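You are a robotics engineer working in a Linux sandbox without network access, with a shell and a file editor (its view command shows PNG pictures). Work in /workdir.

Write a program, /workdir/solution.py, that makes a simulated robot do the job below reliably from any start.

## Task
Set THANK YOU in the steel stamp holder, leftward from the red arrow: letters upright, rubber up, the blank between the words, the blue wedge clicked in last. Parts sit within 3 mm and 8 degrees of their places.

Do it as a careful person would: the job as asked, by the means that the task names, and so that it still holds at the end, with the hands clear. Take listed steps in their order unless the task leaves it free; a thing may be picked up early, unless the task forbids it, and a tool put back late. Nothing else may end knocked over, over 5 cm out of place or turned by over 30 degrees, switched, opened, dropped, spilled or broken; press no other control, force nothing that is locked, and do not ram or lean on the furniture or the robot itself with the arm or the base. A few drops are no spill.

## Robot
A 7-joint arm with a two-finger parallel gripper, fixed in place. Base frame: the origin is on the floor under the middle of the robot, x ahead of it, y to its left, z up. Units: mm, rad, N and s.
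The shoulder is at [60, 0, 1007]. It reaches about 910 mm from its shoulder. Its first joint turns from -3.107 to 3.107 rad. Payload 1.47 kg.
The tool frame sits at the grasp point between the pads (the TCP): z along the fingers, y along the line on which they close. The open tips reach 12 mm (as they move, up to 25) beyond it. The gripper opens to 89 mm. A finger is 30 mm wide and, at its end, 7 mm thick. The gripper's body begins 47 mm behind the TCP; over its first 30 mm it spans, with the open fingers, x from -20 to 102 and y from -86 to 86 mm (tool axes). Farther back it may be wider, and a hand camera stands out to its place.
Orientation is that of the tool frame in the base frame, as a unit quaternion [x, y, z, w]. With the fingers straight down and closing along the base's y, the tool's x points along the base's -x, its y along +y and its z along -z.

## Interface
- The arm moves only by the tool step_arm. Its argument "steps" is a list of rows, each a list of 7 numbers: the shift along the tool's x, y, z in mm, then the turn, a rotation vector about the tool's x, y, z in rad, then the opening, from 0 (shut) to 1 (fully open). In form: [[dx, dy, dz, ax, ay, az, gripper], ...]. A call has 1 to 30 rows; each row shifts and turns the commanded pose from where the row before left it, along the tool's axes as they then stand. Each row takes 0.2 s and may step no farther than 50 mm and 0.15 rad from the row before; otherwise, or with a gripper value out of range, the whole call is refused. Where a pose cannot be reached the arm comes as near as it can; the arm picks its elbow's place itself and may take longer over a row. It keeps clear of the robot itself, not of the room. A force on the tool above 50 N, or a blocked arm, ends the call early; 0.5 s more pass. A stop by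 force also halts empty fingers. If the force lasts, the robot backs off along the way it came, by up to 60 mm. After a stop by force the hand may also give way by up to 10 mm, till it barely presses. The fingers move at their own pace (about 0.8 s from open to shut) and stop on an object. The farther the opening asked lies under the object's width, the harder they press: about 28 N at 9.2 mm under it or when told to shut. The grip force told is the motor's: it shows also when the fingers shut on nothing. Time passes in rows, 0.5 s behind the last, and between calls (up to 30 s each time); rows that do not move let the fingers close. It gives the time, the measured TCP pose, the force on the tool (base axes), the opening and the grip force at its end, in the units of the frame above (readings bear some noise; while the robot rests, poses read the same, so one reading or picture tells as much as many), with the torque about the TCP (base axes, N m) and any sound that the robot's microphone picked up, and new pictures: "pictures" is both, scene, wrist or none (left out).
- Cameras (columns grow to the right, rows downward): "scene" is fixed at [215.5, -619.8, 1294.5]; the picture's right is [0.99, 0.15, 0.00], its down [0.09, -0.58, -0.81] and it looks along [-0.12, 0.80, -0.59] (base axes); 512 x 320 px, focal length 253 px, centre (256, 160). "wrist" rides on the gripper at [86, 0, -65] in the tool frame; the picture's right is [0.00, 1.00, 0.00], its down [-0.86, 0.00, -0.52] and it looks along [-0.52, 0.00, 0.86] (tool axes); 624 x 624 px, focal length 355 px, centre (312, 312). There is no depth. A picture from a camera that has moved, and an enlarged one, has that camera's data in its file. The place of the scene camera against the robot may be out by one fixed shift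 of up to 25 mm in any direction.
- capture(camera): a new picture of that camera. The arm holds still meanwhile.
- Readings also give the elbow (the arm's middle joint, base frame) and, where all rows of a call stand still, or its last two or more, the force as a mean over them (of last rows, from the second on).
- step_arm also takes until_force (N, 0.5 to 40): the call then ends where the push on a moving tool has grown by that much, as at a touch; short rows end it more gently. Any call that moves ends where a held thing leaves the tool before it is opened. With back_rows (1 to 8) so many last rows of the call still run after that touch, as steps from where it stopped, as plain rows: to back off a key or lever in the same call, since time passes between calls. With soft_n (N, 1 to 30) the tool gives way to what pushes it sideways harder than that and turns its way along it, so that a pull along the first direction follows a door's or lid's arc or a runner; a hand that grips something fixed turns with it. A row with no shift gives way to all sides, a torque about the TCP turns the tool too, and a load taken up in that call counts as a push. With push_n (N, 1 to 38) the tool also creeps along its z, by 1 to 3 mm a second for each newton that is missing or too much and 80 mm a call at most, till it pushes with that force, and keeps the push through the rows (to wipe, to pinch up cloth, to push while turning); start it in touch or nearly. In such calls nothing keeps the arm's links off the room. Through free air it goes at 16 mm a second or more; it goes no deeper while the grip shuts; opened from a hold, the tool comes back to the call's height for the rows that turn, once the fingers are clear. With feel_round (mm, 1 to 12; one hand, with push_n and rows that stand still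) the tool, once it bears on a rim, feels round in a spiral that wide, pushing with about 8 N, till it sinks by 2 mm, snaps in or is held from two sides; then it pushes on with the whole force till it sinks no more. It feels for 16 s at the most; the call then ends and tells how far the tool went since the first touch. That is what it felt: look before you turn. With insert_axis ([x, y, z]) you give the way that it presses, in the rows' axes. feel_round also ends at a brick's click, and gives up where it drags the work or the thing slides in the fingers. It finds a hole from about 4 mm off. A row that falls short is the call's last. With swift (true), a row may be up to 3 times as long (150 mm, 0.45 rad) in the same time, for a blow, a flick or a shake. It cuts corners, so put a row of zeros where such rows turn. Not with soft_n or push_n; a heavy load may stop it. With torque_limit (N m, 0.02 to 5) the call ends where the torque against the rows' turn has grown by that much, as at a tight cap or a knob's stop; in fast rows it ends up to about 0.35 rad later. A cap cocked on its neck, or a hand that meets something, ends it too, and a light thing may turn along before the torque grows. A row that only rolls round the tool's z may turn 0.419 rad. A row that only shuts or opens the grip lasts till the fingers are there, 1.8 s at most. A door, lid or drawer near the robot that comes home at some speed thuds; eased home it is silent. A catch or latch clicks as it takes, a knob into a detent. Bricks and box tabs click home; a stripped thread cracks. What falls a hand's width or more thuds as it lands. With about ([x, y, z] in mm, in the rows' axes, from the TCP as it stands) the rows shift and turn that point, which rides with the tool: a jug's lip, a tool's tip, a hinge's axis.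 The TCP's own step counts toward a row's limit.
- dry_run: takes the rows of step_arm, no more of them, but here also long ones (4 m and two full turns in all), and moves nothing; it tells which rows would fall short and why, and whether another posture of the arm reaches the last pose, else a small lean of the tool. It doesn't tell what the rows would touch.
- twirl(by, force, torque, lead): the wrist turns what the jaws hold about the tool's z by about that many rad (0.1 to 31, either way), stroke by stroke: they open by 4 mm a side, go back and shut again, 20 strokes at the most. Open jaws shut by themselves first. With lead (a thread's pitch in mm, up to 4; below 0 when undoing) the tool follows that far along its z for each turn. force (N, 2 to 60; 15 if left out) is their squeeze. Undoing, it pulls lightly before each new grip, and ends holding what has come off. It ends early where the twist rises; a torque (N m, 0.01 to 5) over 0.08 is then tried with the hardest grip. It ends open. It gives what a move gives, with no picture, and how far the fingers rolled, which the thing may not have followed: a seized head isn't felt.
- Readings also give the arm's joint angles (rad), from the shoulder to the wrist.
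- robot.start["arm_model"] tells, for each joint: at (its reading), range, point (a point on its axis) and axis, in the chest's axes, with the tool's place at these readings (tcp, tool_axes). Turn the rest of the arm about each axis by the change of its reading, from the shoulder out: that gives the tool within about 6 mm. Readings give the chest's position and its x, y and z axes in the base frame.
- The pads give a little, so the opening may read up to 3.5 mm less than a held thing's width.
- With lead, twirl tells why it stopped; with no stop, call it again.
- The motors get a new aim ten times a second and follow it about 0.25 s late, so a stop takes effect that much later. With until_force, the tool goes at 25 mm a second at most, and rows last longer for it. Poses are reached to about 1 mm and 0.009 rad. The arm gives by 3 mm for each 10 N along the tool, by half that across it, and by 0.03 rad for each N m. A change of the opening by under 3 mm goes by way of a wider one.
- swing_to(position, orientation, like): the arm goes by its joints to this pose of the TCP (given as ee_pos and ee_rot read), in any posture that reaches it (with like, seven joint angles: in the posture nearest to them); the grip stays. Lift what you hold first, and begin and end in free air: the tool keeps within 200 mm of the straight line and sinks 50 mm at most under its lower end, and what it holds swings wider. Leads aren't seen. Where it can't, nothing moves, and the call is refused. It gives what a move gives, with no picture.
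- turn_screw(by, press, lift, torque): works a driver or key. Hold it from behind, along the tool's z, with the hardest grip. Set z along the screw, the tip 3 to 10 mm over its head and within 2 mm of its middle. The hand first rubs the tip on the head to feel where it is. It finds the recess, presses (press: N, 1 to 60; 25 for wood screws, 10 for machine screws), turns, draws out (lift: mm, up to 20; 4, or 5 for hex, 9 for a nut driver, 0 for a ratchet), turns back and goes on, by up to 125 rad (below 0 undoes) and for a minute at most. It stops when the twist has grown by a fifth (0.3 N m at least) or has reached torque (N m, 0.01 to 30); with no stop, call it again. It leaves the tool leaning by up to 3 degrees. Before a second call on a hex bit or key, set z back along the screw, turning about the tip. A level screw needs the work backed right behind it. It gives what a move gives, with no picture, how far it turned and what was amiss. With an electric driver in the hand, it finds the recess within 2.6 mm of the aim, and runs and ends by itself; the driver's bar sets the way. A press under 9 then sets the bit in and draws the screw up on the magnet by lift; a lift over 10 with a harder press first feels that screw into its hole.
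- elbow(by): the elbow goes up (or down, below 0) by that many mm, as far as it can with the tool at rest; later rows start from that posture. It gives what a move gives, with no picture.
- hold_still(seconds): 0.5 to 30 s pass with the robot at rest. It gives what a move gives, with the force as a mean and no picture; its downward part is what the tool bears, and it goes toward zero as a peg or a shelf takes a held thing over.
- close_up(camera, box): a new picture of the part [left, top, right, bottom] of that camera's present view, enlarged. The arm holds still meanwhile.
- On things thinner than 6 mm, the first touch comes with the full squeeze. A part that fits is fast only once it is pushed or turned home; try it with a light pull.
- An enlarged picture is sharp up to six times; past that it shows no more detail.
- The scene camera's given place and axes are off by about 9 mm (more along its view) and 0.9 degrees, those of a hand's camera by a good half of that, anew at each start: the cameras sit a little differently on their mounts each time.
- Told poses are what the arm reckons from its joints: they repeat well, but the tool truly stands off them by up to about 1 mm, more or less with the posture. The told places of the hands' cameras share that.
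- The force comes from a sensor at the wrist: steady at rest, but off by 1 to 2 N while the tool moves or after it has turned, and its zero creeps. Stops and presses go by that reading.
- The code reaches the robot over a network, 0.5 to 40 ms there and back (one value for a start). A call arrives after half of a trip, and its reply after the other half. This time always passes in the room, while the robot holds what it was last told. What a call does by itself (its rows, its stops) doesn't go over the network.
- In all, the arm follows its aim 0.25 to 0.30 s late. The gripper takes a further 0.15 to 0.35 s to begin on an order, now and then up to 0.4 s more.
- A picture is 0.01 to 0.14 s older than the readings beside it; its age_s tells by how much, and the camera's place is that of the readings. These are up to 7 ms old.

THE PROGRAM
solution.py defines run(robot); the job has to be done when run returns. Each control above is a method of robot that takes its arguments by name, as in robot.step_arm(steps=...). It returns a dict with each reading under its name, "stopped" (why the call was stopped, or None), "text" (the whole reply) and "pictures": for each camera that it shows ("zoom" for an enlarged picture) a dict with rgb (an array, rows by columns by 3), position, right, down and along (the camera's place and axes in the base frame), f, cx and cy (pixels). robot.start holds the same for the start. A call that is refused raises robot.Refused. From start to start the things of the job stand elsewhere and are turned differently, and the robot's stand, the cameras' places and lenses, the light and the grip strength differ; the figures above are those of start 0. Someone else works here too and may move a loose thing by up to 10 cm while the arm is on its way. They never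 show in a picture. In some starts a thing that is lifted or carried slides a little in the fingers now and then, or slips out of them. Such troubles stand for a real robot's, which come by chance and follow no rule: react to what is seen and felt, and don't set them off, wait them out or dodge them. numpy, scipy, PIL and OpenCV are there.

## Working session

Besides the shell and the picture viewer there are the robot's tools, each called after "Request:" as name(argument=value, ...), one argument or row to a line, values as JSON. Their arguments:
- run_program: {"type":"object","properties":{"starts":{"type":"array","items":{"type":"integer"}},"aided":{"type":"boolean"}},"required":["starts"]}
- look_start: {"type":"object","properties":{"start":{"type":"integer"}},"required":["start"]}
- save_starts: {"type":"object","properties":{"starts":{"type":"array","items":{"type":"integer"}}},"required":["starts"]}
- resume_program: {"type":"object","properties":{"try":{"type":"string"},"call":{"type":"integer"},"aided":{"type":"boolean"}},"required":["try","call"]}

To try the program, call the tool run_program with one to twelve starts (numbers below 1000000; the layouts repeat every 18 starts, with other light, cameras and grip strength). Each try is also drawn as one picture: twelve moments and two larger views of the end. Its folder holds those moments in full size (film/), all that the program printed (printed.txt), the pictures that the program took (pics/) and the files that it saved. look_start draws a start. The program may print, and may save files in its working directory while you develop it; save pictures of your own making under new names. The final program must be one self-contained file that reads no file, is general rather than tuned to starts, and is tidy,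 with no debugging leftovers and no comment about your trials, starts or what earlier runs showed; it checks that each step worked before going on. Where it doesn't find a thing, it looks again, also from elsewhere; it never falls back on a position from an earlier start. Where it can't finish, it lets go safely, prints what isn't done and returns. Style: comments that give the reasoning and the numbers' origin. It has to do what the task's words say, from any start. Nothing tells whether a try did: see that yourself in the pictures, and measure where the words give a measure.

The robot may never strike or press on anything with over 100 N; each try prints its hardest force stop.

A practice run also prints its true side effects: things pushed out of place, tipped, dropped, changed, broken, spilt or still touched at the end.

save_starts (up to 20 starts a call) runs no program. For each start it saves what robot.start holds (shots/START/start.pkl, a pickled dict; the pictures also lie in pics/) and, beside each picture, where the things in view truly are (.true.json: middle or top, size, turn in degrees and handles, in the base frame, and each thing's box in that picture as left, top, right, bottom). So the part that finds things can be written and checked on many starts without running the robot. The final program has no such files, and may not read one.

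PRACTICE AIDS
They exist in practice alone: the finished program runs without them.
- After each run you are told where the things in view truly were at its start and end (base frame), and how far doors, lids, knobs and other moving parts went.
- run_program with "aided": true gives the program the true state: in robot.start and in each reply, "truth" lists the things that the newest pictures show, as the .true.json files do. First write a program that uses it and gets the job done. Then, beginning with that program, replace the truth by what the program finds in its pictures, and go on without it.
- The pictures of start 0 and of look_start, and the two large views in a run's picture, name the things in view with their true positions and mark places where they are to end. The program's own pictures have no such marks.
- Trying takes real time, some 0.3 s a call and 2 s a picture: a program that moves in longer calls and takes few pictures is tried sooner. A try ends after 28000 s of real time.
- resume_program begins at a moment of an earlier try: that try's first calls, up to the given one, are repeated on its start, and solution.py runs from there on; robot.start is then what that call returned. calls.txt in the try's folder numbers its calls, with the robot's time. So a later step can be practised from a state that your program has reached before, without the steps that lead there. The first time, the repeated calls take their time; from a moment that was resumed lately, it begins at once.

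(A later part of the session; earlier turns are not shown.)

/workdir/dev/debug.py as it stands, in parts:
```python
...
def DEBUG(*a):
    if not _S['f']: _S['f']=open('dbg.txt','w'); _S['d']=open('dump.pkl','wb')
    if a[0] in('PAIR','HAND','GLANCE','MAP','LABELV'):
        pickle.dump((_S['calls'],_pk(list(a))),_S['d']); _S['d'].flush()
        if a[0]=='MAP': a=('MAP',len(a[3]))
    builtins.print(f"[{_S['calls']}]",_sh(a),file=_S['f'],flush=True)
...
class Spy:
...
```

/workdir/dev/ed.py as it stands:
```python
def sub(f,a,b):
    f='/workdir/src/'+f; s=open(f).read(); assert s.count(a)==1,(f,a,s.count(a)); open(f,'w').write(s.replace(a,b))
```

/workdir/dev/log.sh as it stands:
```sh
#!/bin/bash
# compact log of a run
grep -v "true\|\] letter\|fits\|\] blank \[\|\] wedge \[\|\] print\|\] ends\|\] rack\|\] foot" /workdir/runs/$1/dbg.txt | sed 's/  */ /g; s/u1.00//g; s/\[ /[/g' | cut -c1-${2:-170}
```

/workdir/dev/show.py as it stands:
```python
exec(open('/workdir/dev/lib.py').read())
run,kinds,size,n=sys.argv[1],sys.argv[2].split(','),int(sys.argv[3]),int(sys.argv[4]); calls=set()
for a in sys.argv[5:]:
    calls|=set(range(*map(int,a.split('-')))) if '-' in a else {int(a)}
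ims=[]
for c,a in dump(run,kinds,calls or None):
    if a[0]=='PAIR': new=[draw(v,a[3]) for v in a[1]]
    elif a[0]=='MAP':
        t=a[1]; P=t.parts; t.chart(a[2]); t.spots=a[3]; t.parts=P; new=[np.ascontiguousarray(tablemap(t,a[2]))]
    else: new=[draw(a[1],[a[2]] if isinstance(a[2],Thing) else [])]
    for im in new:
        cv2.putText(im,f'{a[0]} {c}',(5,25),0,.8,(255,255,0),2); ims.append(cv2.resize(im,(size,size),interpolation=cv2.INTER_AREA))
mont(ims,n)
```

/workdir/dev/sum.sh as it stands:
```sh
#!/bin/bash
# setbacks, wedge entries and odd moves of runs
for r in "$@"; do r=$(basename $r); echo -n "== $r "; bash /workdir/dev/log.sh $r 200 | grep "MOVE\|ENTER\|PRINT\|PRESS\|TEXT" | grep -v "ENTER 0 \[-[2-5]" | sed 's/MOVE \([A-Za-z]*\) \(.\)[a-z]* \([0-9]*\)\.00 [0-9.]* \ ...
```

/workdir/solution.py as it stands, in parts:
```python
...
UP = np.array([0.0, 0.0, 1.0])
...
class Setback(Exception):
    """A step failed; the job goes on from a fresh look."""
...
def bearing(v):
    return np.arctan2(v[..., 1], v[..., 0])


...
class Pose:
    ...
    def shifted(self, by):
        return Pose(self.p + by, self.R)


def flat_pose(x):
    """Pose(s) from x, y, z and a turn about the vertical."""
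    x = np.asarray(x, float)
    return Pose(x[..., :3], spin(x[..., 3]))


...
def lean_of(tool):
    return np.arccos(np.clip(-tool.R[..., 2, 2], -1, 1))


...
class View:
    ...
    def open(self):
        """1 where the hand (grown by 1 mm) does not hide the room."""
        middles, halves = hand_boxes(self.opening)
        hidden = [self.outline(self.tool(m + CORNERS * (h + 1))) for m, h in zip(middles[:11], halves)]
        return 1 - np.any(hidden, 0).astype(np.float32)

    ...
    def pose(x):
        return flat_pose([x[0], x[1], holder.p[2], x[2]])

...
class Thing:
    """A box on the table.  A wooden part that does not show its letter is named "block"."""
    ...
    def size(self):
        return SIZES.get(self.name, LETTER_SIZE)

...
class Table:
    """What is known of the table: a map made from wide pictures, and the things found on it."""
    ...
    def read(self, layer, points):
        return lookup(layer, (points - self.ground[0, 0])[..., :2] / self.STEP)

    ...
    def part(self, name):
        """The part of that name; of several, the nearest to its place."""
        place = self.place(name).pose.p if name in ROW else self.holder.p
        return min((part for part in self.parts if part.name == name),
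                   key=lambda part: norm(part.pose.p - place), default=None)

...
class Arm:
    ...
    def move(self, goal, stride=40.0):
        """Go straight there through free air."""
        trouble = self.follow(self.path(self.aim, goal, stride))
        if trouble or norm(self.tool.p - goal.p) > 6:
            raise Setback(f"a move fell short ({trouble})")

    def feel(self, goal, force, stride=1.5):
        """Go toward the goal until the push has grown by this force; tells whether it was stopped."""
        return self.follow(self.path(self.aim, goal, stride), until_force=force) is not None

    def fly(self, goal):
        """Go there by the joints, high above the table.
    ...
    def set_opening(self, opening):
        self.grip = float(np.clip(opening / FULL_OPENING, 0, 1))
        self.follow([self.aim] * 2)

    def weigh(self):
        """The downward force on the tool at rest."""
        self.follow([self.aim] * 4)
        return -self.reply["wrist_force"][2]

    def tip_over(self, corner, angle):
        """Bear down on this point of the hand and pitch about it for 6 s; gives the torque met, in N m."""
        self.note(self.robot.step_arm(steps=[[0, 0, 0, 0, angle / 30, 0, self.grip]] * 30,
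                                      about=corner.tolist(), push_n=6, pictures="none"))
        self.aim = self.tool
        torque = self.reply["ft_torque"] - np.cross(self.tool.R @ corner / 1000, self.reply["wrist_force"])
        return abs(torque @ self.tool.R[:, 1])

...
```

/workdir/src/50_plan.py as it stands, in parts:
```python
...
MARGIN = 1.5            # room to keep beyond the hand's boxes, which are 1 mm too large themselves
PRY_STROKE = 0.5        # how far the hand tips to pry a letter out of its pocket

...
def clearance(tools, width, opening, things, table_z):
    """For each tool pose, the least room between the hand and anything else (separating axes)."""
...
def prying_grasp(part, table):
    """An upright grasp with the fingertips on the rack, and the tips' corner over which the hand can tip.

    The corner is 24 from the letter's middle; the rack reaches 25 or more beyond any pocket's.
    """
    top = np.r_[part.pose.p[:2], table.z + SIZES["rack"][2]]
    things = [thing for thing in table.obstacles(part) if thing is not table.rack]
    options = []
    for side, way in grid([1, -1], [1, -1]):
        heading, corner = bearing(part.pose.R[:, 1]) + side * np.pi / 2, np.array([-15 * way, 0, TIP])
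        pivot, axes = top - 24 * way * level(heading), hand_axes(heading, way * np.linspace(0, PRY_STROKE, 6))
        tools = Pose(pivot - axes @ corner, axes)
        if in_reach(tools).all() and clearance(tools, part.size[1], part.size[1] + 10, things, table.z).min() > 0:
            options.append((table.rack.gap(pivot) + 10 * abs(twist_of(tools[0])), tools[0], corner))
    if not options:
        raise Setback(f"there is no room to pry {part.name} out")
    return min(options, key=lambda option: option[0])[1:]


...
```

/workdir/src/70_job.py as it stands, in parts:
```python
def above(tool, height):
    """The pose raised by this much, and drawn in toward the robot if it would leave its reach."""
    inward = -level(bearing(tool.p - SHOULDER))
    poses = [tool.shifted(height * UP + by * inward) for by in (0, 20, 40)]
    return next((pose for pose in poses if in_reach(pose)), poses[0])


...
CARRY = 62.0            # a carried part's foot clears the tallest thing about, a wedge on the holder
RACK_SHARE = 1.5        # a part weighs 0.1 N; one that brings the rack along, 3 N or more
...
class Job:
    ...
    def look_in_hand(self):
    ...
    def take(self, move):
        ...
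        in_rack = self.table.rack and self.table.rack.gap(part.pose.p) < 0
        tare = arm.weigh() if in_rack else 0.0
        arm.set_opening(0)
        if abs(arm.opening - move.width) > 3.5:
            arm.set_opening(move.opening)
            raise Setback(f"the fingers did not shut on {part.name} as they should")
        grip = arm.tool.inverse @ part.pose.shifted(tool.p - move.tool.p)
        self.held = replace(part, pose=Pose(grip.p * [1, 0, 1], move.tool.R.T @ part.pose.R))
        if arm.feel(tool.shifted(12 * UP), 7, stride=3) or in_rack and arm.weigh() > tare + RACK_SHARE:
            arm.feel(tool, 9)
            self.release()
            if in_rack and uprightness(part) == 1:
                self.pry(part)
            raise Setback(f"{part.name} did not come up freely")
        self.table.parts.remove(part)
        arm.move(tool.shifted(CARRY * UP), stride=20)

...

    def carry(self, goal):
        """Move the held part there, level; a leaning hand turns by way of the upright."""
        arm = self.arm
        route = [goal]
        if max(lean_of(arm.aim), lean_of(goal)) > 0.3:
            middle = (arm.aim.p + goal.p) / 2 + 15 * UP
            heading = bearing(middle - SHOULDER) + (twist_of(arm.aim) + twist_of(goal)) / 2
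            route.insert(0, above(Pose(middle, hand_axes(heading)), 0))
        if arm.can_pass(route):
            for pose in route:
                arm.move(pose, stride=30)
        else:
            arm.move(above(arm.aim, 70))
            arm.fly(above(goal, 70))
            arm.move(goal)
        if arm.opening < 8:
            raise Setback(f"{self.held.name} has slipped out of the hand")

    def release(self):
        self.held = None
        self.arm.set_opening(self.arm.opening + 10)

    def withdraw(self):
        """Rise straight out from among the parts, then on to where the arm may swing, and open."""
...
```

```bash
cd /workdir; bash dev/sum.sh runs/031*; grep -n "PRY\|PRINT\|STOP\|letter k\|MOVE K\|HAND  K\|rack" runs/031*/dbg.txt | cut -c1-170 | tail -70
```

```text
== 031_start34 |T |H |A |N |K !!: K did not come up freely. |N F22p0 |A F22p0 |H F22p0 |T |H |A |N |block F18p56 !!: block did not come up freely. |block F18p56 !!: K is not found. TEXT dry_run would fall short: row 1 (row 1: the arm would meet the robot's body; short by 131.0 mm and 0.0 rad; no clear posture reaches the last pose from here) TEXT dry_run would fall short: row 1 (row 1: the arm would meet the robot's body; short by 53.0 mm and 0.0 rad; no clear posture reaches the last pose from here; it does with the tool turned by  !!: K is not found. TEXT dry_run would fall short: row 1 (row 1: the arm would meet the robot's body; short by 11.0 mm and 0.0 rad; no clear posture reaches the last pose from here; it does with the tool turned by  TEXT dry_run would fall short: row 1 (row 1: the arm would meet the robot's body; short by 42.0 mm and 0.0 rad; no clear posture reaches the last pose from here; it does with the tool turned by  TEXT dry_run would fall short: row 1 (row 1: the arm would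 meet the robot's body; short by 64.0 mm and 0.0 rad; no clear posture reaches the last pose from here; it does with the tool turned by  !!: K is not found. Not finished: DEV: same setback thrice. Not  
196:[222]    true letter stamp rack 624.00 155.00 767.00 -46.00 0
199:[223]    true letter k block 658.00 120.00 786.00 -136.00 0
200:[226]    true letter k block 658.00 120.00 786.00 -136.00 1
201:[226] PRY 5 [0.   0.07 0.25 0.19 0.24] 1.23 None
202:[231] PRY 10 [0.33 0.35 0.3  0.31 0.28] 2.62 None
203:[233]    true letter k block 657.00 120.00 787.00 -136.00 1
204:[235]    true letter k block 657.00 120.00 787.00 -136.00 2
205:[236] PRY 15 [0.32 0.3  0.36 0.32 0.3 ] 3.96 None
206:[241] PRY 20 [0.35 0.36 0.31 0.27 0.31] 5.49 None
207:[242]    true letter k block 657.00 120.00 787.00 -136.00 3
208:[246] PRY 25 [0.39 0.31 0.3  0.33 0.27] 6.90 None
209:[250]    true letter k block 657.00 120.00 787.00 -136.00 4
210:[251] PRY 30 [0.3  0.2  0.24 0.26 0.23] 8.40 None
211:[252]    true letter k block 657.00 120.00 788.00 -136.00 4
212:[256] PRY 35 [0.23 0.28 0.25 0.25 0.25] 9.89 None
213:[258]    true letter k block 657.00 120.00 788.00 -136.00 5
214:[261] PRY 40 [0.25 0.26 0.25 0.28 0.21] 11.49 None
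215:[266]    true letter k block 657.00 120.00 788.00 -136.00 6
216:[266] PRY 45 [0.22 0.21 0.19 0.27 0.29] 13.03 None
217:[268]    true letter k block 657.00 119.00 788.00 -136.00 6
218:[271]    true letter k block 657.00 119.00 789.00 -136.00 6
219:[271] PRY 50 [0.3  0.24 0.3  0.27 0.1 ] 14.79 None
220:[274]    true letter k block 657.00 119.00 789.00 -136.00 7
221:[275]    true letter k block 656.00 119.00 789.00 -136.00 7
222:[276] PRY 55 [0.16 0.26 0.17 0.26 0.21] 16.30 None
223:[278]    true letter k block 656.00 119.00 789.00 -136.00 8
224:[281] PRY 60 [0.12 0.23 0.15 0.16 0.23] 17.81 None
225:[282]    true letter k block 656.00 119.00 789.00 -136.00 9
226:[286]    true letter k block 656.00 119.00 790.00 -136.00 9
227:[286] PRY 65 [0.08 0.26 0.11 0.06 0.16] 19.37 None
228:[288]    true letter k block 656.00 119.00 790.00 -136.00 10
229:[290]    true letter k block 655.00 119.00 790.00 -136.00 10
231:[290]    true letter stamp rack 623.00 155.00 767.00 -46.00 0
234:[291] PRINT Looking again: K did not come up freely.
235:[292]    true letter k block 655.00 118.00 823.00 -136.00 10
237:[292]    true letter stamp rack 624.00 154.00 800.00 -46.00 1
240:[293]    true letter stamp rack 624.00 155.00 800.00 -46.00 1
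245:[294]    true letter k block 463.00 259.00 836.00 -147.00 5
248:[294]    true letter stamp rack 438.00 299.00 812.00 -57.00 4
253:[295]    true letter k block 277.00 404.00 822.00 -150.00 9
256:[295]    true letter stamp rack 255.00 446.00 797.00 -60.00 2
260:[296] HAND  K[278.2 403.6 820. ]y-150u0.99 [-0.37  0.39 16.51] 9.84 22.10
261:[297]    true letter k block 277.00 405.00 806.00 -149.00 11
263:[297]    true letter stamp rack 257.00 447.00 780.00 -60.00 4
267:[298]    true letter k block 277.00 402.00 799.00 -149.00 14
269:[298]    true letter stamp rack 256.00 446.00 776.00 -60.00 6
275:[314] rack [256.73 446.01   2.1 ] 1.3800455
329:[387]    true letter k block 277.00 402.00 799.00 -150.00 14
369:[433]    true letter stamp rack 257.00 446.00 776.00 -60.00 6
380:[442]    true letter stamp rack 256.00 446.00 776.00 -60.00 6
488:[548]    true letter k block 277.00 402.00 800.00 -150.00 13
491:[548]    true letter stamp rack 257.00 446.00 777.00 -60.00 5
493:[549]    true letter k block 277.00 403.00 800.00 -150.00 13
496:[550]    true letter k block 277.00 403.00 801.00 -149.00 12
499:[550]    true letter stamp rack 257.00 446.00 777.00 -60.00 4
501:[551]    true letter k block 277.00 402.00 799.00 -150.00 14
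504:[551]    true letter stamp rack 256.00 446.00 776.00 -60.00 6
507:[553]    true letter k block 277.00 403.00 800.00 -149.00 13
510:[553]    true letter stamp rack 256.00 446.00 777.00 -60.00 5
512:[554]    true letter k block 277.00 402.00 799.00 -150.00 14
515:[554]    true letter stamp rack 256.00 446.00 776.00 -60.00 5
517:[554] PRINT Looking again: block did not come up freely.
520:[555]    true letter stamp rack 256.00 446.00 776.00 -60.00 6
522:[566] rack [259.79 445.53   2.08] 1.6287935
558:[616] PRINT Looking again: K is not found.
559:[627] rack [ 727.19 -313.66    2.39] 0.7882016
608:[707] PRINT Looking again: K is not found.
609:[718] rack [257.64 442.57   2.08] 1.1473734
662:[786] PRINT Looking again: K is not found.
663:[787] PRINT Not finished: DEV: same setback thrice.  Not set: K, blank, Y, O, U, wedge.
```

```bash
cd /workdir && python3 - <<'EOF'
import re
s=open('src/70_job.py').read()
a=s.index('        if arm.feel(tool.shifted(12 * UP), 7, stride=3) or in_rack')
b=s.index('    def carry(self, goal):')
s=s[:a]+'''        if in_rack and not self.lift_off_rack(tare):
            self.pry(part)
            raise Setback(f"{part.name} was jammed in the rack")
        if not in_rack and arm.feel(tool.shifted(15 * UP), 7, stride=3):
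            self.release()
            raise Setback(f"{part.name} did not come up freely")
        self.table.parts.remove(part)
        arm.move(tool.shifted(CARRY * UP), stride=20)

    def lift_off_rack(self, tare):
        """Tells whether the held part comes up alone; if the rack comes too, it is set back and let go.

        It is weighed at several heights, as the pads may slide a good way before they bear the rack.
        """
        arm, start = self.arm, self.arm.aim
        for height in (10, 20, 30, 40):
            if arm.feel(start.shifted(height * UP), 14, stride=3) or arm.weigh() > tare + RACK_SHARE:
                arm.feel(start, 7)
                self.release()
                return False
            DEBUG("WEIGH", height, -arm.reply["wrist_force"][2] - tare, arm.tool.p - start.p, arm.opening)
        return True

    def pry(self, part):
        """Draw out a letter that is jammed crosswise in its pocket, as a claw hammer draws a nail.

        The rack stands loose, so the fingertips' corners hold it down while the hand tips over them.
        Under all the pull that the pads can give, the letter yields by only 0.01 mm a second.
        """
        arm = self.arm
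        start, corner = prying_grasp(part, self.table)
        self.withdraw()
        arm.fly(above(start, 130))
        arm.set_opening(part.size[1] + 10)
        for _ in range(6):
            arm.move(start.shifted(40 * UP), stride=20)
            arm.feel(start.shifted(UP), 5, stride=3)
            tare, torques = arm.weigh(), []
            arm.set_opening(0)
            self.held = replace(part, pose=start.inverse @ part.pose)
            while len(torques) < 100 and lean_of(arm.tool) < PRY_STROKE:
                torques.append(arm.tip_over(corner, -0.004 * np.sign(corner[0])))
                if len(torques) % 5 == 0: DEBUG("PRY", len(torques), np.array(torques[-5:]), np.degrees(lean_of(arm.tool)), arm.reply["stopped"], arm.opening, arm.reply["grip_force"])
                # A jammed letter resists with 0.2 to 0.4 N m; single readings stray by 0.1.
                if len(torques) > 8 and np.mean(torques[-4:]) < 0.1:
                    break
            if self.lift_off_rack(tare):
                self.table.parts.remove(part)
                return

'''+s[b:]
open('src/70_job.py','w').write(s)
exec(open('dev/ed.py').read())
sub('50_plan.py','PRY_STROKE = 0.5 ','PRY_STROKE = 0.3 ')
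EOF
cat src/*.py dev/debug.py > solution.py && python3 -c "import solution"
```

```text
(no output)
```

Request:
run_program(
  starts=[34],
  aided=true,
)

```text
start 34: the program ran to its end; ended at 1369 s after 506 calls; force stops 0; side effects: none; picture: runs/032_start34/film.png
truly, at the start (base frame, mm): letter t block middle [720.0, -3.0, 777.0], turned 120.0 degrees; letter h block middle [666.0, 199.0, 785.0], turned -45.0 degrees; letter a block middle [430.0, 200.0, 777.0], turned -26.0 degrees; letter n block middle [475.0, 110.0, 777.0], turned -177.0 degrees; letter k block middle [656.0, 121.0, 786.0], turned -135.0 degrees; blank stamp block middle [533.0, 75.0, 776.0], turned 100.0 degrees; letter y block middle [410.0, 291.0, 777.0], turned 54.0 degrees; letter o block middle [645.0, -29.0, 777.0], turned 143.0 degrees; letter u block middle [554.0, 300.0, 777.0], turned -168.0 degrees; blue wedge middle [782.0, 31.0, 778.0], turned 4.0 degrees
truly, at the end (base frame, mm): letter t block middle [513.0, 328.0, 783.0], turned -45.0 degrees; letter h block middle [500.0, 341.0, 783.0], turned -45.0 degrees; letter a block middle [487.0, 354.0, 783.0], turned -45.0 degrees; letter n block middle [474.0, 367.0, 783.0], turned 135.0 degrees; letter k block middle [668.0, 130.0, 790.0], turned -135.0 degrees; blank stamp block middle [533.0, 75.0, 776.0], turned 100.0 degrees; letter y block middle [410.0, 291.0, 777.0], turned 54.0 degrees; letter o block middle [645.0, -29.0, 777.0], turned 143.0 degrees; letter u block middle [554.0, 300.0, 777.0], turned -168.0 degrees; blue wedge middle [782.0, 31.0, 778.0], turned 4.0 degrees; letter e block middle [628.0, 159.0, 785.0], turned -45.0 degrees; letter stamp rack middle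 [628.0, 159.0, 767.0], turned -45.0 degrees; letter f block middle [517.0, 183.0, 785.0], turned -45.0 degrees; letter l block middle [638.0, 237.0, 785.0], turned -45.0 degrees; printed box card middle [787.0, 264.0, 762.0], turned -63.0 degrees; kraft paper offcut middle [849.0, 269.0, 760.0], its own corners [[831.0, 277.0, 760.0], [852.0, 250.0, 760.0], [868.0, 261.0, 760.0], [845.0, 287.0, 760.0]], 100% lying open
truly, parts that move: inner tile bottom flap turns from 180 (shut) to 0 (open) degrees: 12.1 at the start, 12.1 to 12.1 on the way, 12.1 at the end; inner tile left flap turns from 180 (shut) to 0 (open) degrees: 16.1 at the start, 16.1 to 16.1 on the way, 16.1 at the end; outer tile bottom flap turns from 180 (shut) to 0 (open) degrees: 10.1 at the start, 10.1 to 10.1 on the way, 10.1 at the end
Looking again: K was jammed in the rack.
Looking again: there is no way to get hold of K.
Looking again: there is no way to get hold of K.
Looking again: there is no way to get hold of K.
Not finished: DEV: same setback thrice.  Not set: K, blank, Y, O, U, wedge.
```

```bash
cd /workdir; bash dev/sum.sh runs/032* | cut -c1-600; grep "PRY\|PRINT\|STOP\|letter k\|MOVE K\|HAND  K\|WEIGH\|stamp rack" runs/032*/dbg.txt | cut -c1-150 | tail -90
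```

```text
== 032_start34 |T |H |A |N |K !!: K was jammed in the rack. !!: there is no way to get hold o !!: there is no way to get hold o !!: there is no way to get hold o Not finished: DEV: same setback thrice. Not  
[306] PRY 10 [0.15 0.12 0.28 0.19 0.2 ] 2.47 None 22.10 25.40
[308]    true letter k block 662.00 124.00 789.00 -135.00 9
[311] PRY 15 [0.24 0.16 0.22 0.08 0.17] 3.96 None 22.10 25.00
[312]    true letter k block 662.00 124.00 789.00 -135.00 10
[313]    true letter k block 662.00 124.00 790.00 -135.00 10
[314]    true letter k block 663.00 124.00 790.00 -135.00 10
[315]    true letter k block 663.00 124.00 790.00 -135.00 11
[316] PRY 20 [0.15 0.07 0.17 0.11 0.09] 5.39 None 22.10 24.50
[317]    true letter k block 663.00 125.00 790.00 -135.00 11
[319]    true letter k block 663.00 125.00 790.00 -135.00 12
[321] PRY 25 [0.18 0.08 0.1  0.18 0.08] 6.83 None 22.10 25.30
[322]    true letter k block 663.00 125.00 790.00 -135.00 13
[325]    true letter k block 663.00 125.00 790.00 -135.00 14
[326] PRY 30 [0.18 0.22 0.15 0.16 0.17] 8.70 None 22.10 25.10
[327]    true letter k block 663.00 125.00 791.00 -135.00 14
[329]    true letter k block 664.00 125.00 791.00 -135.00 15
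[331]    true letter k block 664.00 125.00 791.00 -135.00 16
[331] PRY 35 [0.11 0.04 0.09 0.18 0.09] 10.07 None 22.10 25.20
[332]    true letter k block 661.00 125.00 794.00 -135.00 16
[332]    true letter stamp rack 624.00 155.00 770.00 -45.00 1
[333]    true letter k block 662.00 125.00 794.00 -135.00 16
[333]    true letter stamp rack 625.00 156.00 770.00 -45.00 1
[334]    true letter k block 663.00 125.00 791.00 -135.00 16
[334]    true letter stamp rack 626.00 156.00 767.00 -45.00 0
[335]    true letter k block 663.00 125.00 791.00 -136.00 16
[335]    true letter stamp rack 626.00 156.00 767.00 -46.00 0
[339]    true letter k block 664.00 124.00 791.00 -136.00 16
[339]    true letter stamp rack 628.00 155.00 767.00 -46.00 0
[340]    true letter k block 665.00 125.00 791.00 -136.00 16
[340]    true letter stamp rack 628.00 156.00 767.00 -45.00 0
[344]    true letter k block 666.00 125.00 791.00 -136.00 17
[344]    true letter stamp rack 629.00 156.00 767.00 -45.00 0
[344] PRY 5 [0.07 0.04 0.09 0.03 0.02] 1.64 None 22.10 24.80
[347]    true letter k block 666.00 125.00 791.00 -136.00 18
[347]    true letter stamp rack 629.00 155.00 767.00 -45.00 0
[349]    true letter k block 664.00 125.00 794.00 -136.00 18
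[349]    true letter stamp rack 627.00 155.00 770.00 -46.00 1
[350]    true letter k block 665.00 125.00 795.00 -136.00 18
[350]    true letter stamp rack 628.00 155.00 770.00 -45.00 1
[351]    true letter k block 666.00 125.00 791.00 -136.00 18
[351]    true letter stamp rack 628.00 155.00 767.00 -45.00 0
[352]    true letter k block 667.00 125.00 791.00 -136.00 18
[352]    true letter stamp rack 629.00 156.00 767.00 -45.00 0
[356]    true letter k block 665.00 127.00 791.00 -136.00 18
[356]    true letter stamp rack 627.00 158.00 767.00 -45.00 0
[357]    true letter k block 666.00 128.00 791.00 -135.00 18
[357]    true letter stamp rack 628.00 158.00 767.00 -45.00 0
[359]    true letter k block 666.00 128.00 791.00 -135.00 19
[361] PRY 5 [0.1  0.12 0.11 0.12 0.12] 1.18 None 22.10 24.60
[362]    true letter k block 666.00 128.00 790.00 -135.00 19
[364]    true letter k block 666.00 128.00 790.00 -135.00 20
[365]    true letter k block 666.00 128.00 791.00 -135.00 20
[366]    true letter k block 665.00 128.00 795.00 -136.00 21
[366]    true letter stamp rack 627.00 158.00 771.00 -45.00 1
[367]    true letter k block 665.00 128.00 795.00 -136.00 20
[368]    true letter k block 666.00 127.00 791.00 -135.00 20
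[368]    true letter stamp rack 628.00 157.00 767.00 -45.00 0
[373]    true letter k block 666.00 128.00 791.00 -135.00 20
[373]    true letter stamp rack 627.00 158.00 767.00 -45.00 0
[374]    true letter stamp rack 628.00 158.00 767.00 -45.00 0
[376]    true letter k block 666.00 128.00 791.00 -135.00 21
[377]    true letter k block 666.00 129.00 791.00 -135.00 21
[378]    true letter k block 667.00 129.00 790.00 -135.00 21
[378] PRY 5 [0.07 0.16 0.11 0.07 0.1 ] 1.23 None 22.10 24.80
[379]    true letter k block 667.00 129.00 790.00 -135.00 22
[383]    true letter k block 665.00 129.00 795.00 -135.00 23
[383]    true letter stamp rack 627.00 158.00 771.00 -45.00 1
[384]    true letter k block 666.00 129.00 795.00 -135.00 23
[385]    true letter k block 668.00 129.00 790.00 -135.00 22
[385]    true letter stamp rack 629.00 158.00 767.00 -45.00 0
[386]    true letter k block 666.00 128.00 791.00 -136.00 22
[386]    true letter stamp rack 628.00 158.00 767.00 -46.00 0
[390]    true letter k block 666.00 129.00 791.00 -136.00 22
[390]    true letter stamp rack 627.00 158.00 767.00 -46.00 0
[391]    true letter k block 667.00 129.00 790.00 -136.00 22
[391]    true letter stamp rack 628.00 159.00 767.00 -45.00 0
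[393]    true letter k block 667.00 129.00 790.00 -135.00 23
[395]    true letter k block 667.00 130.00 790.00 -135.00 23
[395] PRY 5 [0.07 0.   0.02 0.02 0.03] 1.38 None 22.10 25.40
[397]    true letter k block 667.00 130.00 790.00 -135.00 24
[400]    true letter k block 666.00 130.00 794.00 -136.00 25
[400]    true letter stamp rack 627.00 158.00 771.00 -45.00 1
[402]    true letter k block 667.00 130.00 790.00 -135.00 25
[402]    true letter stamp rack 628.00 159.00 767.00 -45.00 0
[403]    true letter k block 668.00 130.00 790.00 -135.00 25
[403] PRINT Looking again: K was jammed in the rack.
[443] PRINT Looking again: there is no way to get hold of K.
[474] PRINT Looking again: there is no way to get hold of K.
[505] PRINT Looking again: there is no way to get hold of K.
[506] PRINT Not finished: DEV: same setback thrice.  Not set: K, blank, Y, O, U, wedge.
```

```bash
cd /workdir && grep "PRY\|PRINT\|STOP\|letter k\|MOVE K\|HAND  K\|WEIGH\|stamp rack\|GLANCE  K" runs/032*/dbg.txt | cut -c1-130 | awk -F'[][]' '$2>200 && $2<306' | awk 'NR<8 || NR%2==0'; python3 dev/show.py runs/032_start34 PAIR 400 4 404-445
```

```text
[210] MOVE K True 22.00 34.00 0.00 [-9.  -0.  25.2] [463.81 378.14 782.1 ]
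[213] GLANCE  K[656.4 119.5 784.1]y-135u1.00 [-0.17 -1.21  0.  ] [0. 0. 1.] 0.96 34.10
[216]    true letter k block 656.00 122.00 786.00 -135.00 0
[217]    true letter k block 656.00 121.00 797.00 -135.00 1
[217]    true letter stamp rack 623.00 155.00 777.00 -45.00 1
[218]    true letter k block 656.00 121.00 796.00 -135.00 1
[218]    true letter stamp rack 623.00 155.00 776.00 -45.00 1
[219]    true letter k block 657.00 121.00 786.00 -135.00 0
[220]    true letter k block 657.00 122.00 786.00 -135.00 0
[228]    true letter k block 658.00 121.00 786.00 -135.00 0
[229]    true letter k block 659.00 121.00 786.00 -135.00 0
[233] PRY 5 [0.1  0.22 0.08 0.02 0.1 ] 1.09 None 22.10 24.80
[237]    true letter k block 660.00 121.00 786.00 -135.00 1
[238] PRY 10 [0.05 0.08 0.19 0.19 0.23] 2.26 None 22.10 24.90
[246]    true letter k block 660.00 121.00 786.00 -135.00 2
[248] PRY 20 [0.26 0.33 0.3  0.35 0.3 ] 4.77 None 22.10 24.30
[254]    true letter k block 660.00 121.00 787.00 -135.00 3
[258] PRY 30 [0.32 0.36 0.31 0.34 0.28] 8.01 None 22.10 25.20
[263] PRY 35 [0.31 0.3  0.27 0.4  0.35] 9.50 None 22.10 24.90
[268] PRY 40 [0.3  0.3  0.28 0.43 0.38] 10.95 None 22.10 24.50
[273] PRY 45 [0.32 0.31 0.26 0.3  0.37] 12.50 None 22.10 25.10
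[278] PRY 50 [0.31 0.31 0.33 0.29 0.35] 13.95 None 22.10 25.10
[283]    true letter k block 661.00 122.00 789.00 -135.00 6
[287]    true letter k block 661.00 122.00 789.00 -135.00 7
[289]    true letter k block 659.00 123.00 793.00 -135.00 8
[290]    true letter k block 660.00 122.00 793.00 -135.00 8
[291]    true letter k block 661.00 122.00 789.00 -135.00 7
[296]    true letter k block 661.00 123.00 789.00 -135.00 7
[297]    true letter stamp rack 626.00 156.00 767.00 -45.00 0
[303]    true letter k block 662.00 123.00 789.00 -135.00 8
[304]    true letter stamp rack 627.00 156.00 767.00 -45.00 0Traceback (most recent call last):
  File "/workdir/dev/show.py", line 6, in <module>
    for c,a in dump(run,kinds,calls or None):
               ~~~~^^^^^^^^^^^^^^^^^^^^^^^^^
  File "<string>", line 65, in dump
FileNotFoundError: [Errno 2] No such file or directory: '/workdir/runs/runs/032_start34/dump.pkl'
```

View /workdir/dev/a.png

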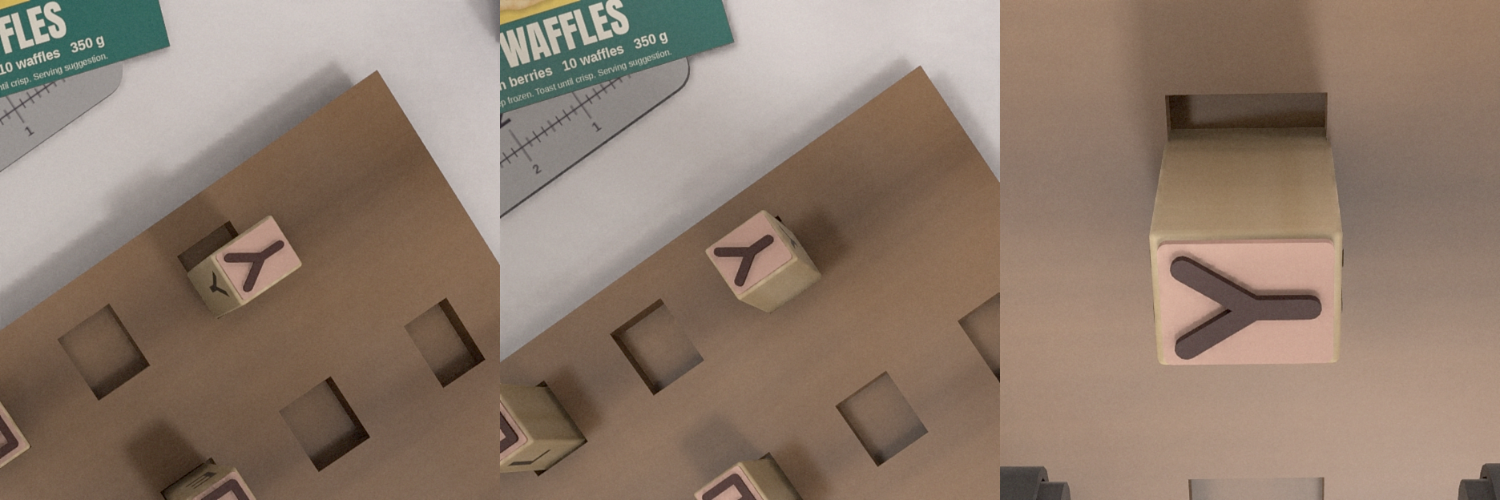

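```bash
cd /workdir && python3 - <<'EOF'
exec(open('dev/ed.py').read())
sub('50_plan.py','''    The corner is 24 from the letter's middle; the rack reaches 25 or more beyond any pocket's.
''','''    It tips toward a wall that pinches the letter, so that this cannot tip along.  The corner is 26
    from the letter's middle; the rack reaches 29 or more beyond any pocket's.
''')
sub('50_plan.py','''bearing(part.pose.R[:, 1]) + side * np.pi / 2, np''','''bearing(part.pose.R[:, 0]) + side * np.pi / 2, np''')
sub('50_plan.py','top - 24 * way','top - 26 * way')
sub('50_plan.py','clearance(tools, part.size[1], part.size[1] + 10,','clearance(tools, part.size[0], part.size[0] + 10,')
sub('70_job.py','arm.set_opening(part.size[1] + 10)','arm.set_opening(part.size[0] + 10)')
sub('70_job.py','if len(torques) > 8 and np.mean(torques[-4:]) < 0.1:','if len(torques) > 15 and np.mean(torques[-6:]) < 0.07:')
EOF
cat > dev/pry.py <<'EOF'


def run(robot):
    job=Job(Spy(robot)); job.arm.grip=34/89
    job.table=t=Table(flat_pose([491.5,350.5,760,-np.pi/4]))
    t.rack=Thing('rack',flat_pose([658,120,767,-np.pi/4]))
    y=Thing('Y',flat_pose([733.3,127.1,785,np.pi/4])); t.parts=[y]
    job.pry(y)
    DEBUG('X held',bool(job.held))
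    if job.held: job.look_in_hand()
EOF
cat src/*.py dev/debug.py dev/pry.py > solution.py
```

```text
(no output)
```

Request:
resume_program(
  try="023_start26",
  call=305,
  aided=true,
)

```text
start 26: the program crashed; ended at 1270 s after 141 calls; force stops 0; side effects: type y is still touched; picture: runs/033_start26/film.png
truly, at the start (base frame, mm): letter t block middle [528.0, 222.0, 769.0], turned 140.0 degrees; letter h block middle [447.0, 236.0, 777.0], turned 99.0 degrees; letter a block middle [601.0, 3.0, 777.0], turned 98.0 degrees; letter n block middle [750.0, -19.0, 777.0], turned 140.0 degrees; letter k block middle [499.0, 182.0, 777.0], turned 119.0 degrees; blank stamp block middle [753.0, -89.0, 776.0], turned -59.0 degrees; letter y block middle [733.0, 128.0, 786.0], turned 45.0 degrees; letter o block middle [633.0, 232.0, 785.0], turned -45.0 degrees; letter u block middle [541.0, 32.0, 777.0], turned 99.0 degrees; blue wedge middle [842.0, 45.0, 778.0], turned 103.0 degrees; steel stamp holder middle [488.0, 347.0, 769.0], turned -45.0 degrees; letter f block middle [546.0, 144.0, 785.0], turned -45.0 degrees; letter l block middle [667.0, 198.0, 785.0], turned -45.0 degrees; letter e block middle [658.0, 120.0, 785.0], turned -45.0 degrees; letter stamp rack middle [658.0, 120.0, 767.0], turned -45.0 degrees
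truly, at the end (base frame, mm): letter t block middle [548.0, 293.0, 783.0], turned -45.0 degrees; letter h block middle [535.0, 306.0, 783.0], turned 135.0 degrees; letter a block middle [522.0, 319.0, 783.0], turned -45.0 degrees; letter y block middle [733.0, 130.0, 830.0], turned 45.0 degrees; letter o block middle [633.0, 232.0, 785.0], turned -45.0 degrees; letter u block middle [541.0, 32.0, 777.0], turned 99.0 degrees; blue wedge middle [842.0, 45.0, 778.0], turned 103.0 degrees; letter e block middle [657.0, 120.0, 785.0], turned -45.0 degrees; letter l block middle [667.0, 198.0, 785.0], turned -45.0 degrees; letter stamp rack middle [657.0, 120.0, 767.0], turned -45.0 degrees; printed box card middle [823.0, 229.0, 762.0], turned -63.0 degrees; letter f block middle [545.0, 144.0, 785.0], turned -45.0 degrees; kraft paper offcut middle [884.0, 234.0, 760.0], its own corners [[867.0, 242.0, 760.0], [887.0, 215.0, 760.0], [903.0, 226.0, 760.0], [880.0, 252.0, 760.0]], 100% lying open; dyed paper strip middle [845.0, 342.0, 765.0], its own corners [[835.0, 305.0, 768.0], [853.0, 301.0, 770.0], [855.0, 381.0, 762.0], [855.0, 381.0, 762.0]], 100% lying open; wide paper strip middle [860.0, 368.0, 762.0], its own corners [[781.0, 331.0, 762.0], [800.0, 305.0, 762.0], [939.0, 409.0, 762.0], [918.0, 429.0, 762.0]], 100% lying open; red painted card middle [926.0, 314.0, 770.0], turned 41.0 degrees
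Traceback (most recent call last):
  File "solution.py", line 1775, in run
    if job.held: job.look_in_hand()
                 ~~~~~~~~~~~~~~~~^^
  File "solution.py", line 1377, in look_in_hand
    pose = refit_held(view, part)
  File "solution.py", line 738, in refit_held
    judge = BoxJudge(view, part.name, part.pose.p, np.ones_like(view.open), wood="shaded wood")
  File "solution.py", line 545, in __init__
    own = view.colours["blue" if name == "wedge" else wood]
          ^^^^^^^^^^^^
  File "solution.py", line 303, in colours
    a, b = self.tint[..., 0], self.tint[..., 1]
           ^^^^^^^^^
  File "solution.py", line 290, in tint
    light = np.log(blur(self.rgb, 1.2) / self.white + 4).astype(np.float32)
                   ~~~~~~~~~~~~~~~~~~~~^~~~~~~~~~~~
TypeError: unsupported operand type(s) for /: 'float' and 'NoneType'
```

```bash
cd /workdir; grep "PRY\|PRINT\|STOP\|letter y\|HAND\|WEIGH\|stamp rack\|\] X" runs/033*/dbg.txt | cut -c1-120 | tail -70
```

```text
[1]    true letter y block 733.00 128.00 786.00 45.00 0
[1]    true letter stamp rack 658.00 120.00 767.00 -45.00 0
[8]    true letter stamp rack 657.00 120.00 767.00 -45.00 0
[9]    true letter y block 734.00 128.00 786.00 45.00 0
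[9]    true letter stamp rack 658.00 120.00 767.00 -45.00 0
[13] PRY 5 [0.11 0.05 0.01 0.06 0.07] 1.67 None 18.10 27.70
[18] PRY 10 [0.14 0.04 0.05 0.23 0.28] 2.58 None 18.10 27.70
[23] PRY 15 [0.21 0.35 0.24 0.35 0.27] 3.85 None 18.10 27.80
[28] PRY 20 [0.26 0.33 0.26 0.34 0.27] 5.34 None 18.10 28.00
[33] PRY 25 [0.28 0.32 0.28 0.4  0.31] 6.99 None 18.10 27.60
[35]    true letter y block 734.00 128.00 787.00 45.00 0
[38] PRY 30 [0.31 0.37 0.33 0.29 0.33] 8.43 None 18.10 27.40
[43] PRY 35 [0.31 0.3  0.31 0.31 0.33] 9.93 None 18.10 27.00
[48] PRY 40 [0.31 0.32 0.3  0.3  0.33] 11.47 None 18.10 28.20
[53] PRY 45 [0.34 0.35 0.38 0.31 0.38] 12.82 None 18.10 27.90
[58] PRY 50 [0.38 0.32 0.28 0.34 0.31] 14.53 None 18.10 28.00
[59]    true letter y block 734.00 128.00 788.00 45.00 0
[63] PRY 55 [0.34 0.33 0.34 0.32 0.33] 15.78 None 18.10 27.70
[68]    true letter y block 732.00 128.00 790.00 45.00 1
[68]    true letter stamp rack 656.00 120.00 768.00 -45.00 1
[69]    true letter y block 732.00 128.00 791.00 45.00 1
[69]    true letter stamp rack 657.00 120.00 769.00 -45.00 1
[70]    true letter y block 733.00 128.00 788.00 45.00 0
[70]    true letter stamp rack 657.00 120.00 767.00 -45.00 0
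[71]    true letter stamp rack 658.00 120.00 767.00 -45.00 0
[75]    true letter stamp rack 657.00 120.00 767.00 -45.00 0
[80] PRY 5 [0.04 0.11 0.08 0.09 0.05] 1.67 None 18.10 28.20
[85] PRY 10 [0.09 0.04 0.06 0.11 0.25] 2.68 None 18.10 27.20
[90] PRY 15 [0.26 0.29 0.3  0.3  0.27] 3.92 None 18.10 27.30
[95] PRY 20 [0.35 0.25 0.29 0.31 0.29] 5.45 None 18.10 27.20
[100] PRY 25 [0.28 0.28 0.25 0.28 0.36] 7.20 None 18.10 27.90
[102]    true letter stamp rack 658.00 120.00 767.00 -45.00 0
[105] PRY 30 [0.29 0.29 0.34 0.36 0.3 ] 8.33 None 18.10 28.10
[107]    true letter y block 733.00 128.00 789.00 45.00 0
[110] PRY 35 [0.34 0.31 0.28 0.35 0.29] 10.04 None 18.10 27.50
[115] PRY 40 [0.31 0.35 0.33 0.31 0.34] 11.68 None 18.10 28.20
[120] PRY 45 [0.31 0.32 0.3  0.36 0.36] 13.03 None 18.10 28.00
[125] PRY 50 [0.34 0.35 0.32 0.33 0.35] 14.27 None 18.10 28.30
[126]    true letter y block 733.00 129.00 790.00 45.00 5
[127]    true letter y block 733.00 130.00 790.00 45.00 6
[129]    true letter y block 733.00 130.00 791.00 45.00 6
[130]    true letter y block 733.00 130.00 791.00 45.00 7
[130] PRY 55 [0.04 0.01 0.01 0.04 0.02] 16.57 None 18.10 27.40
[132]    true letter y block 731.00 129.00 795.00 45.00 7
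[132]    true letter stamp rack 657.00 120.00 767.00 -45.00 0
[133]    true letter y block 731.00 130.00 796.00 45.00 7
[133] WEIGH 10 0.70 [-1.5 -0.5  5. ] 18.10
[134]    true letter y block 732.00 130.00 810.00 45.00 7
[135] WEIGH 20 0.20 [-0.5 -0.2 19.6] 18.10
[136]    true letter y block 733.00 130.00 820.00 45.00 7
[137] WEIGH 30 0.40 [ 0.4  0.  29.2] 18.10
[138]    true letter y block 733.00 130.00 831.00 45.00 7
[139]    true letter y block 733.00 130.00 830.00 45.00 7
[139] WEIGH 40 0.30 [ 0.4 -0.1 39.6] 18.10
[139] X held True
```

```bash
cd /workdir && python3 - <<'EOF'
s=open('src/70_job.py').read()
a=s.index('            while len(torques) < 100')
b=s.index('            if self.lift_off_rack(tare):\n                self.table.parts.remove')
s=s[:a]+'''            for step in [0.04] + [0.003] * 90:      # the first step brings the corners down on the rack
                torques.append(arm.tip_over(corner, -step * np.sign(corner[0])))
                if len(torques) % 5 == 0: DEBUG("PRY", len(torques), np.array(torques[-5:]), np.degrees(lean_of(arm.tool)), arm.reply["stopped"], arm.opening, arm.reply["grip_force"])
                # A jammed letter resists with about 0.3 N m; single readings stray by 0.1.
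                if lean_of(arm.tool) > PRY_STROKE or len(torques) > 8 and np.mean(torques[-4:]) < 0.07:
                    break
'''+s[b:]
s=s.replace("yields by only 0.01 mm a second","yields by only 0.4 mm a minute")
open('src/70_job.py','w').write(s)
EOF
cat src/*.py dev/debug.py > solution.py && python3 -c "import solution"
```

```text
(no output)
```

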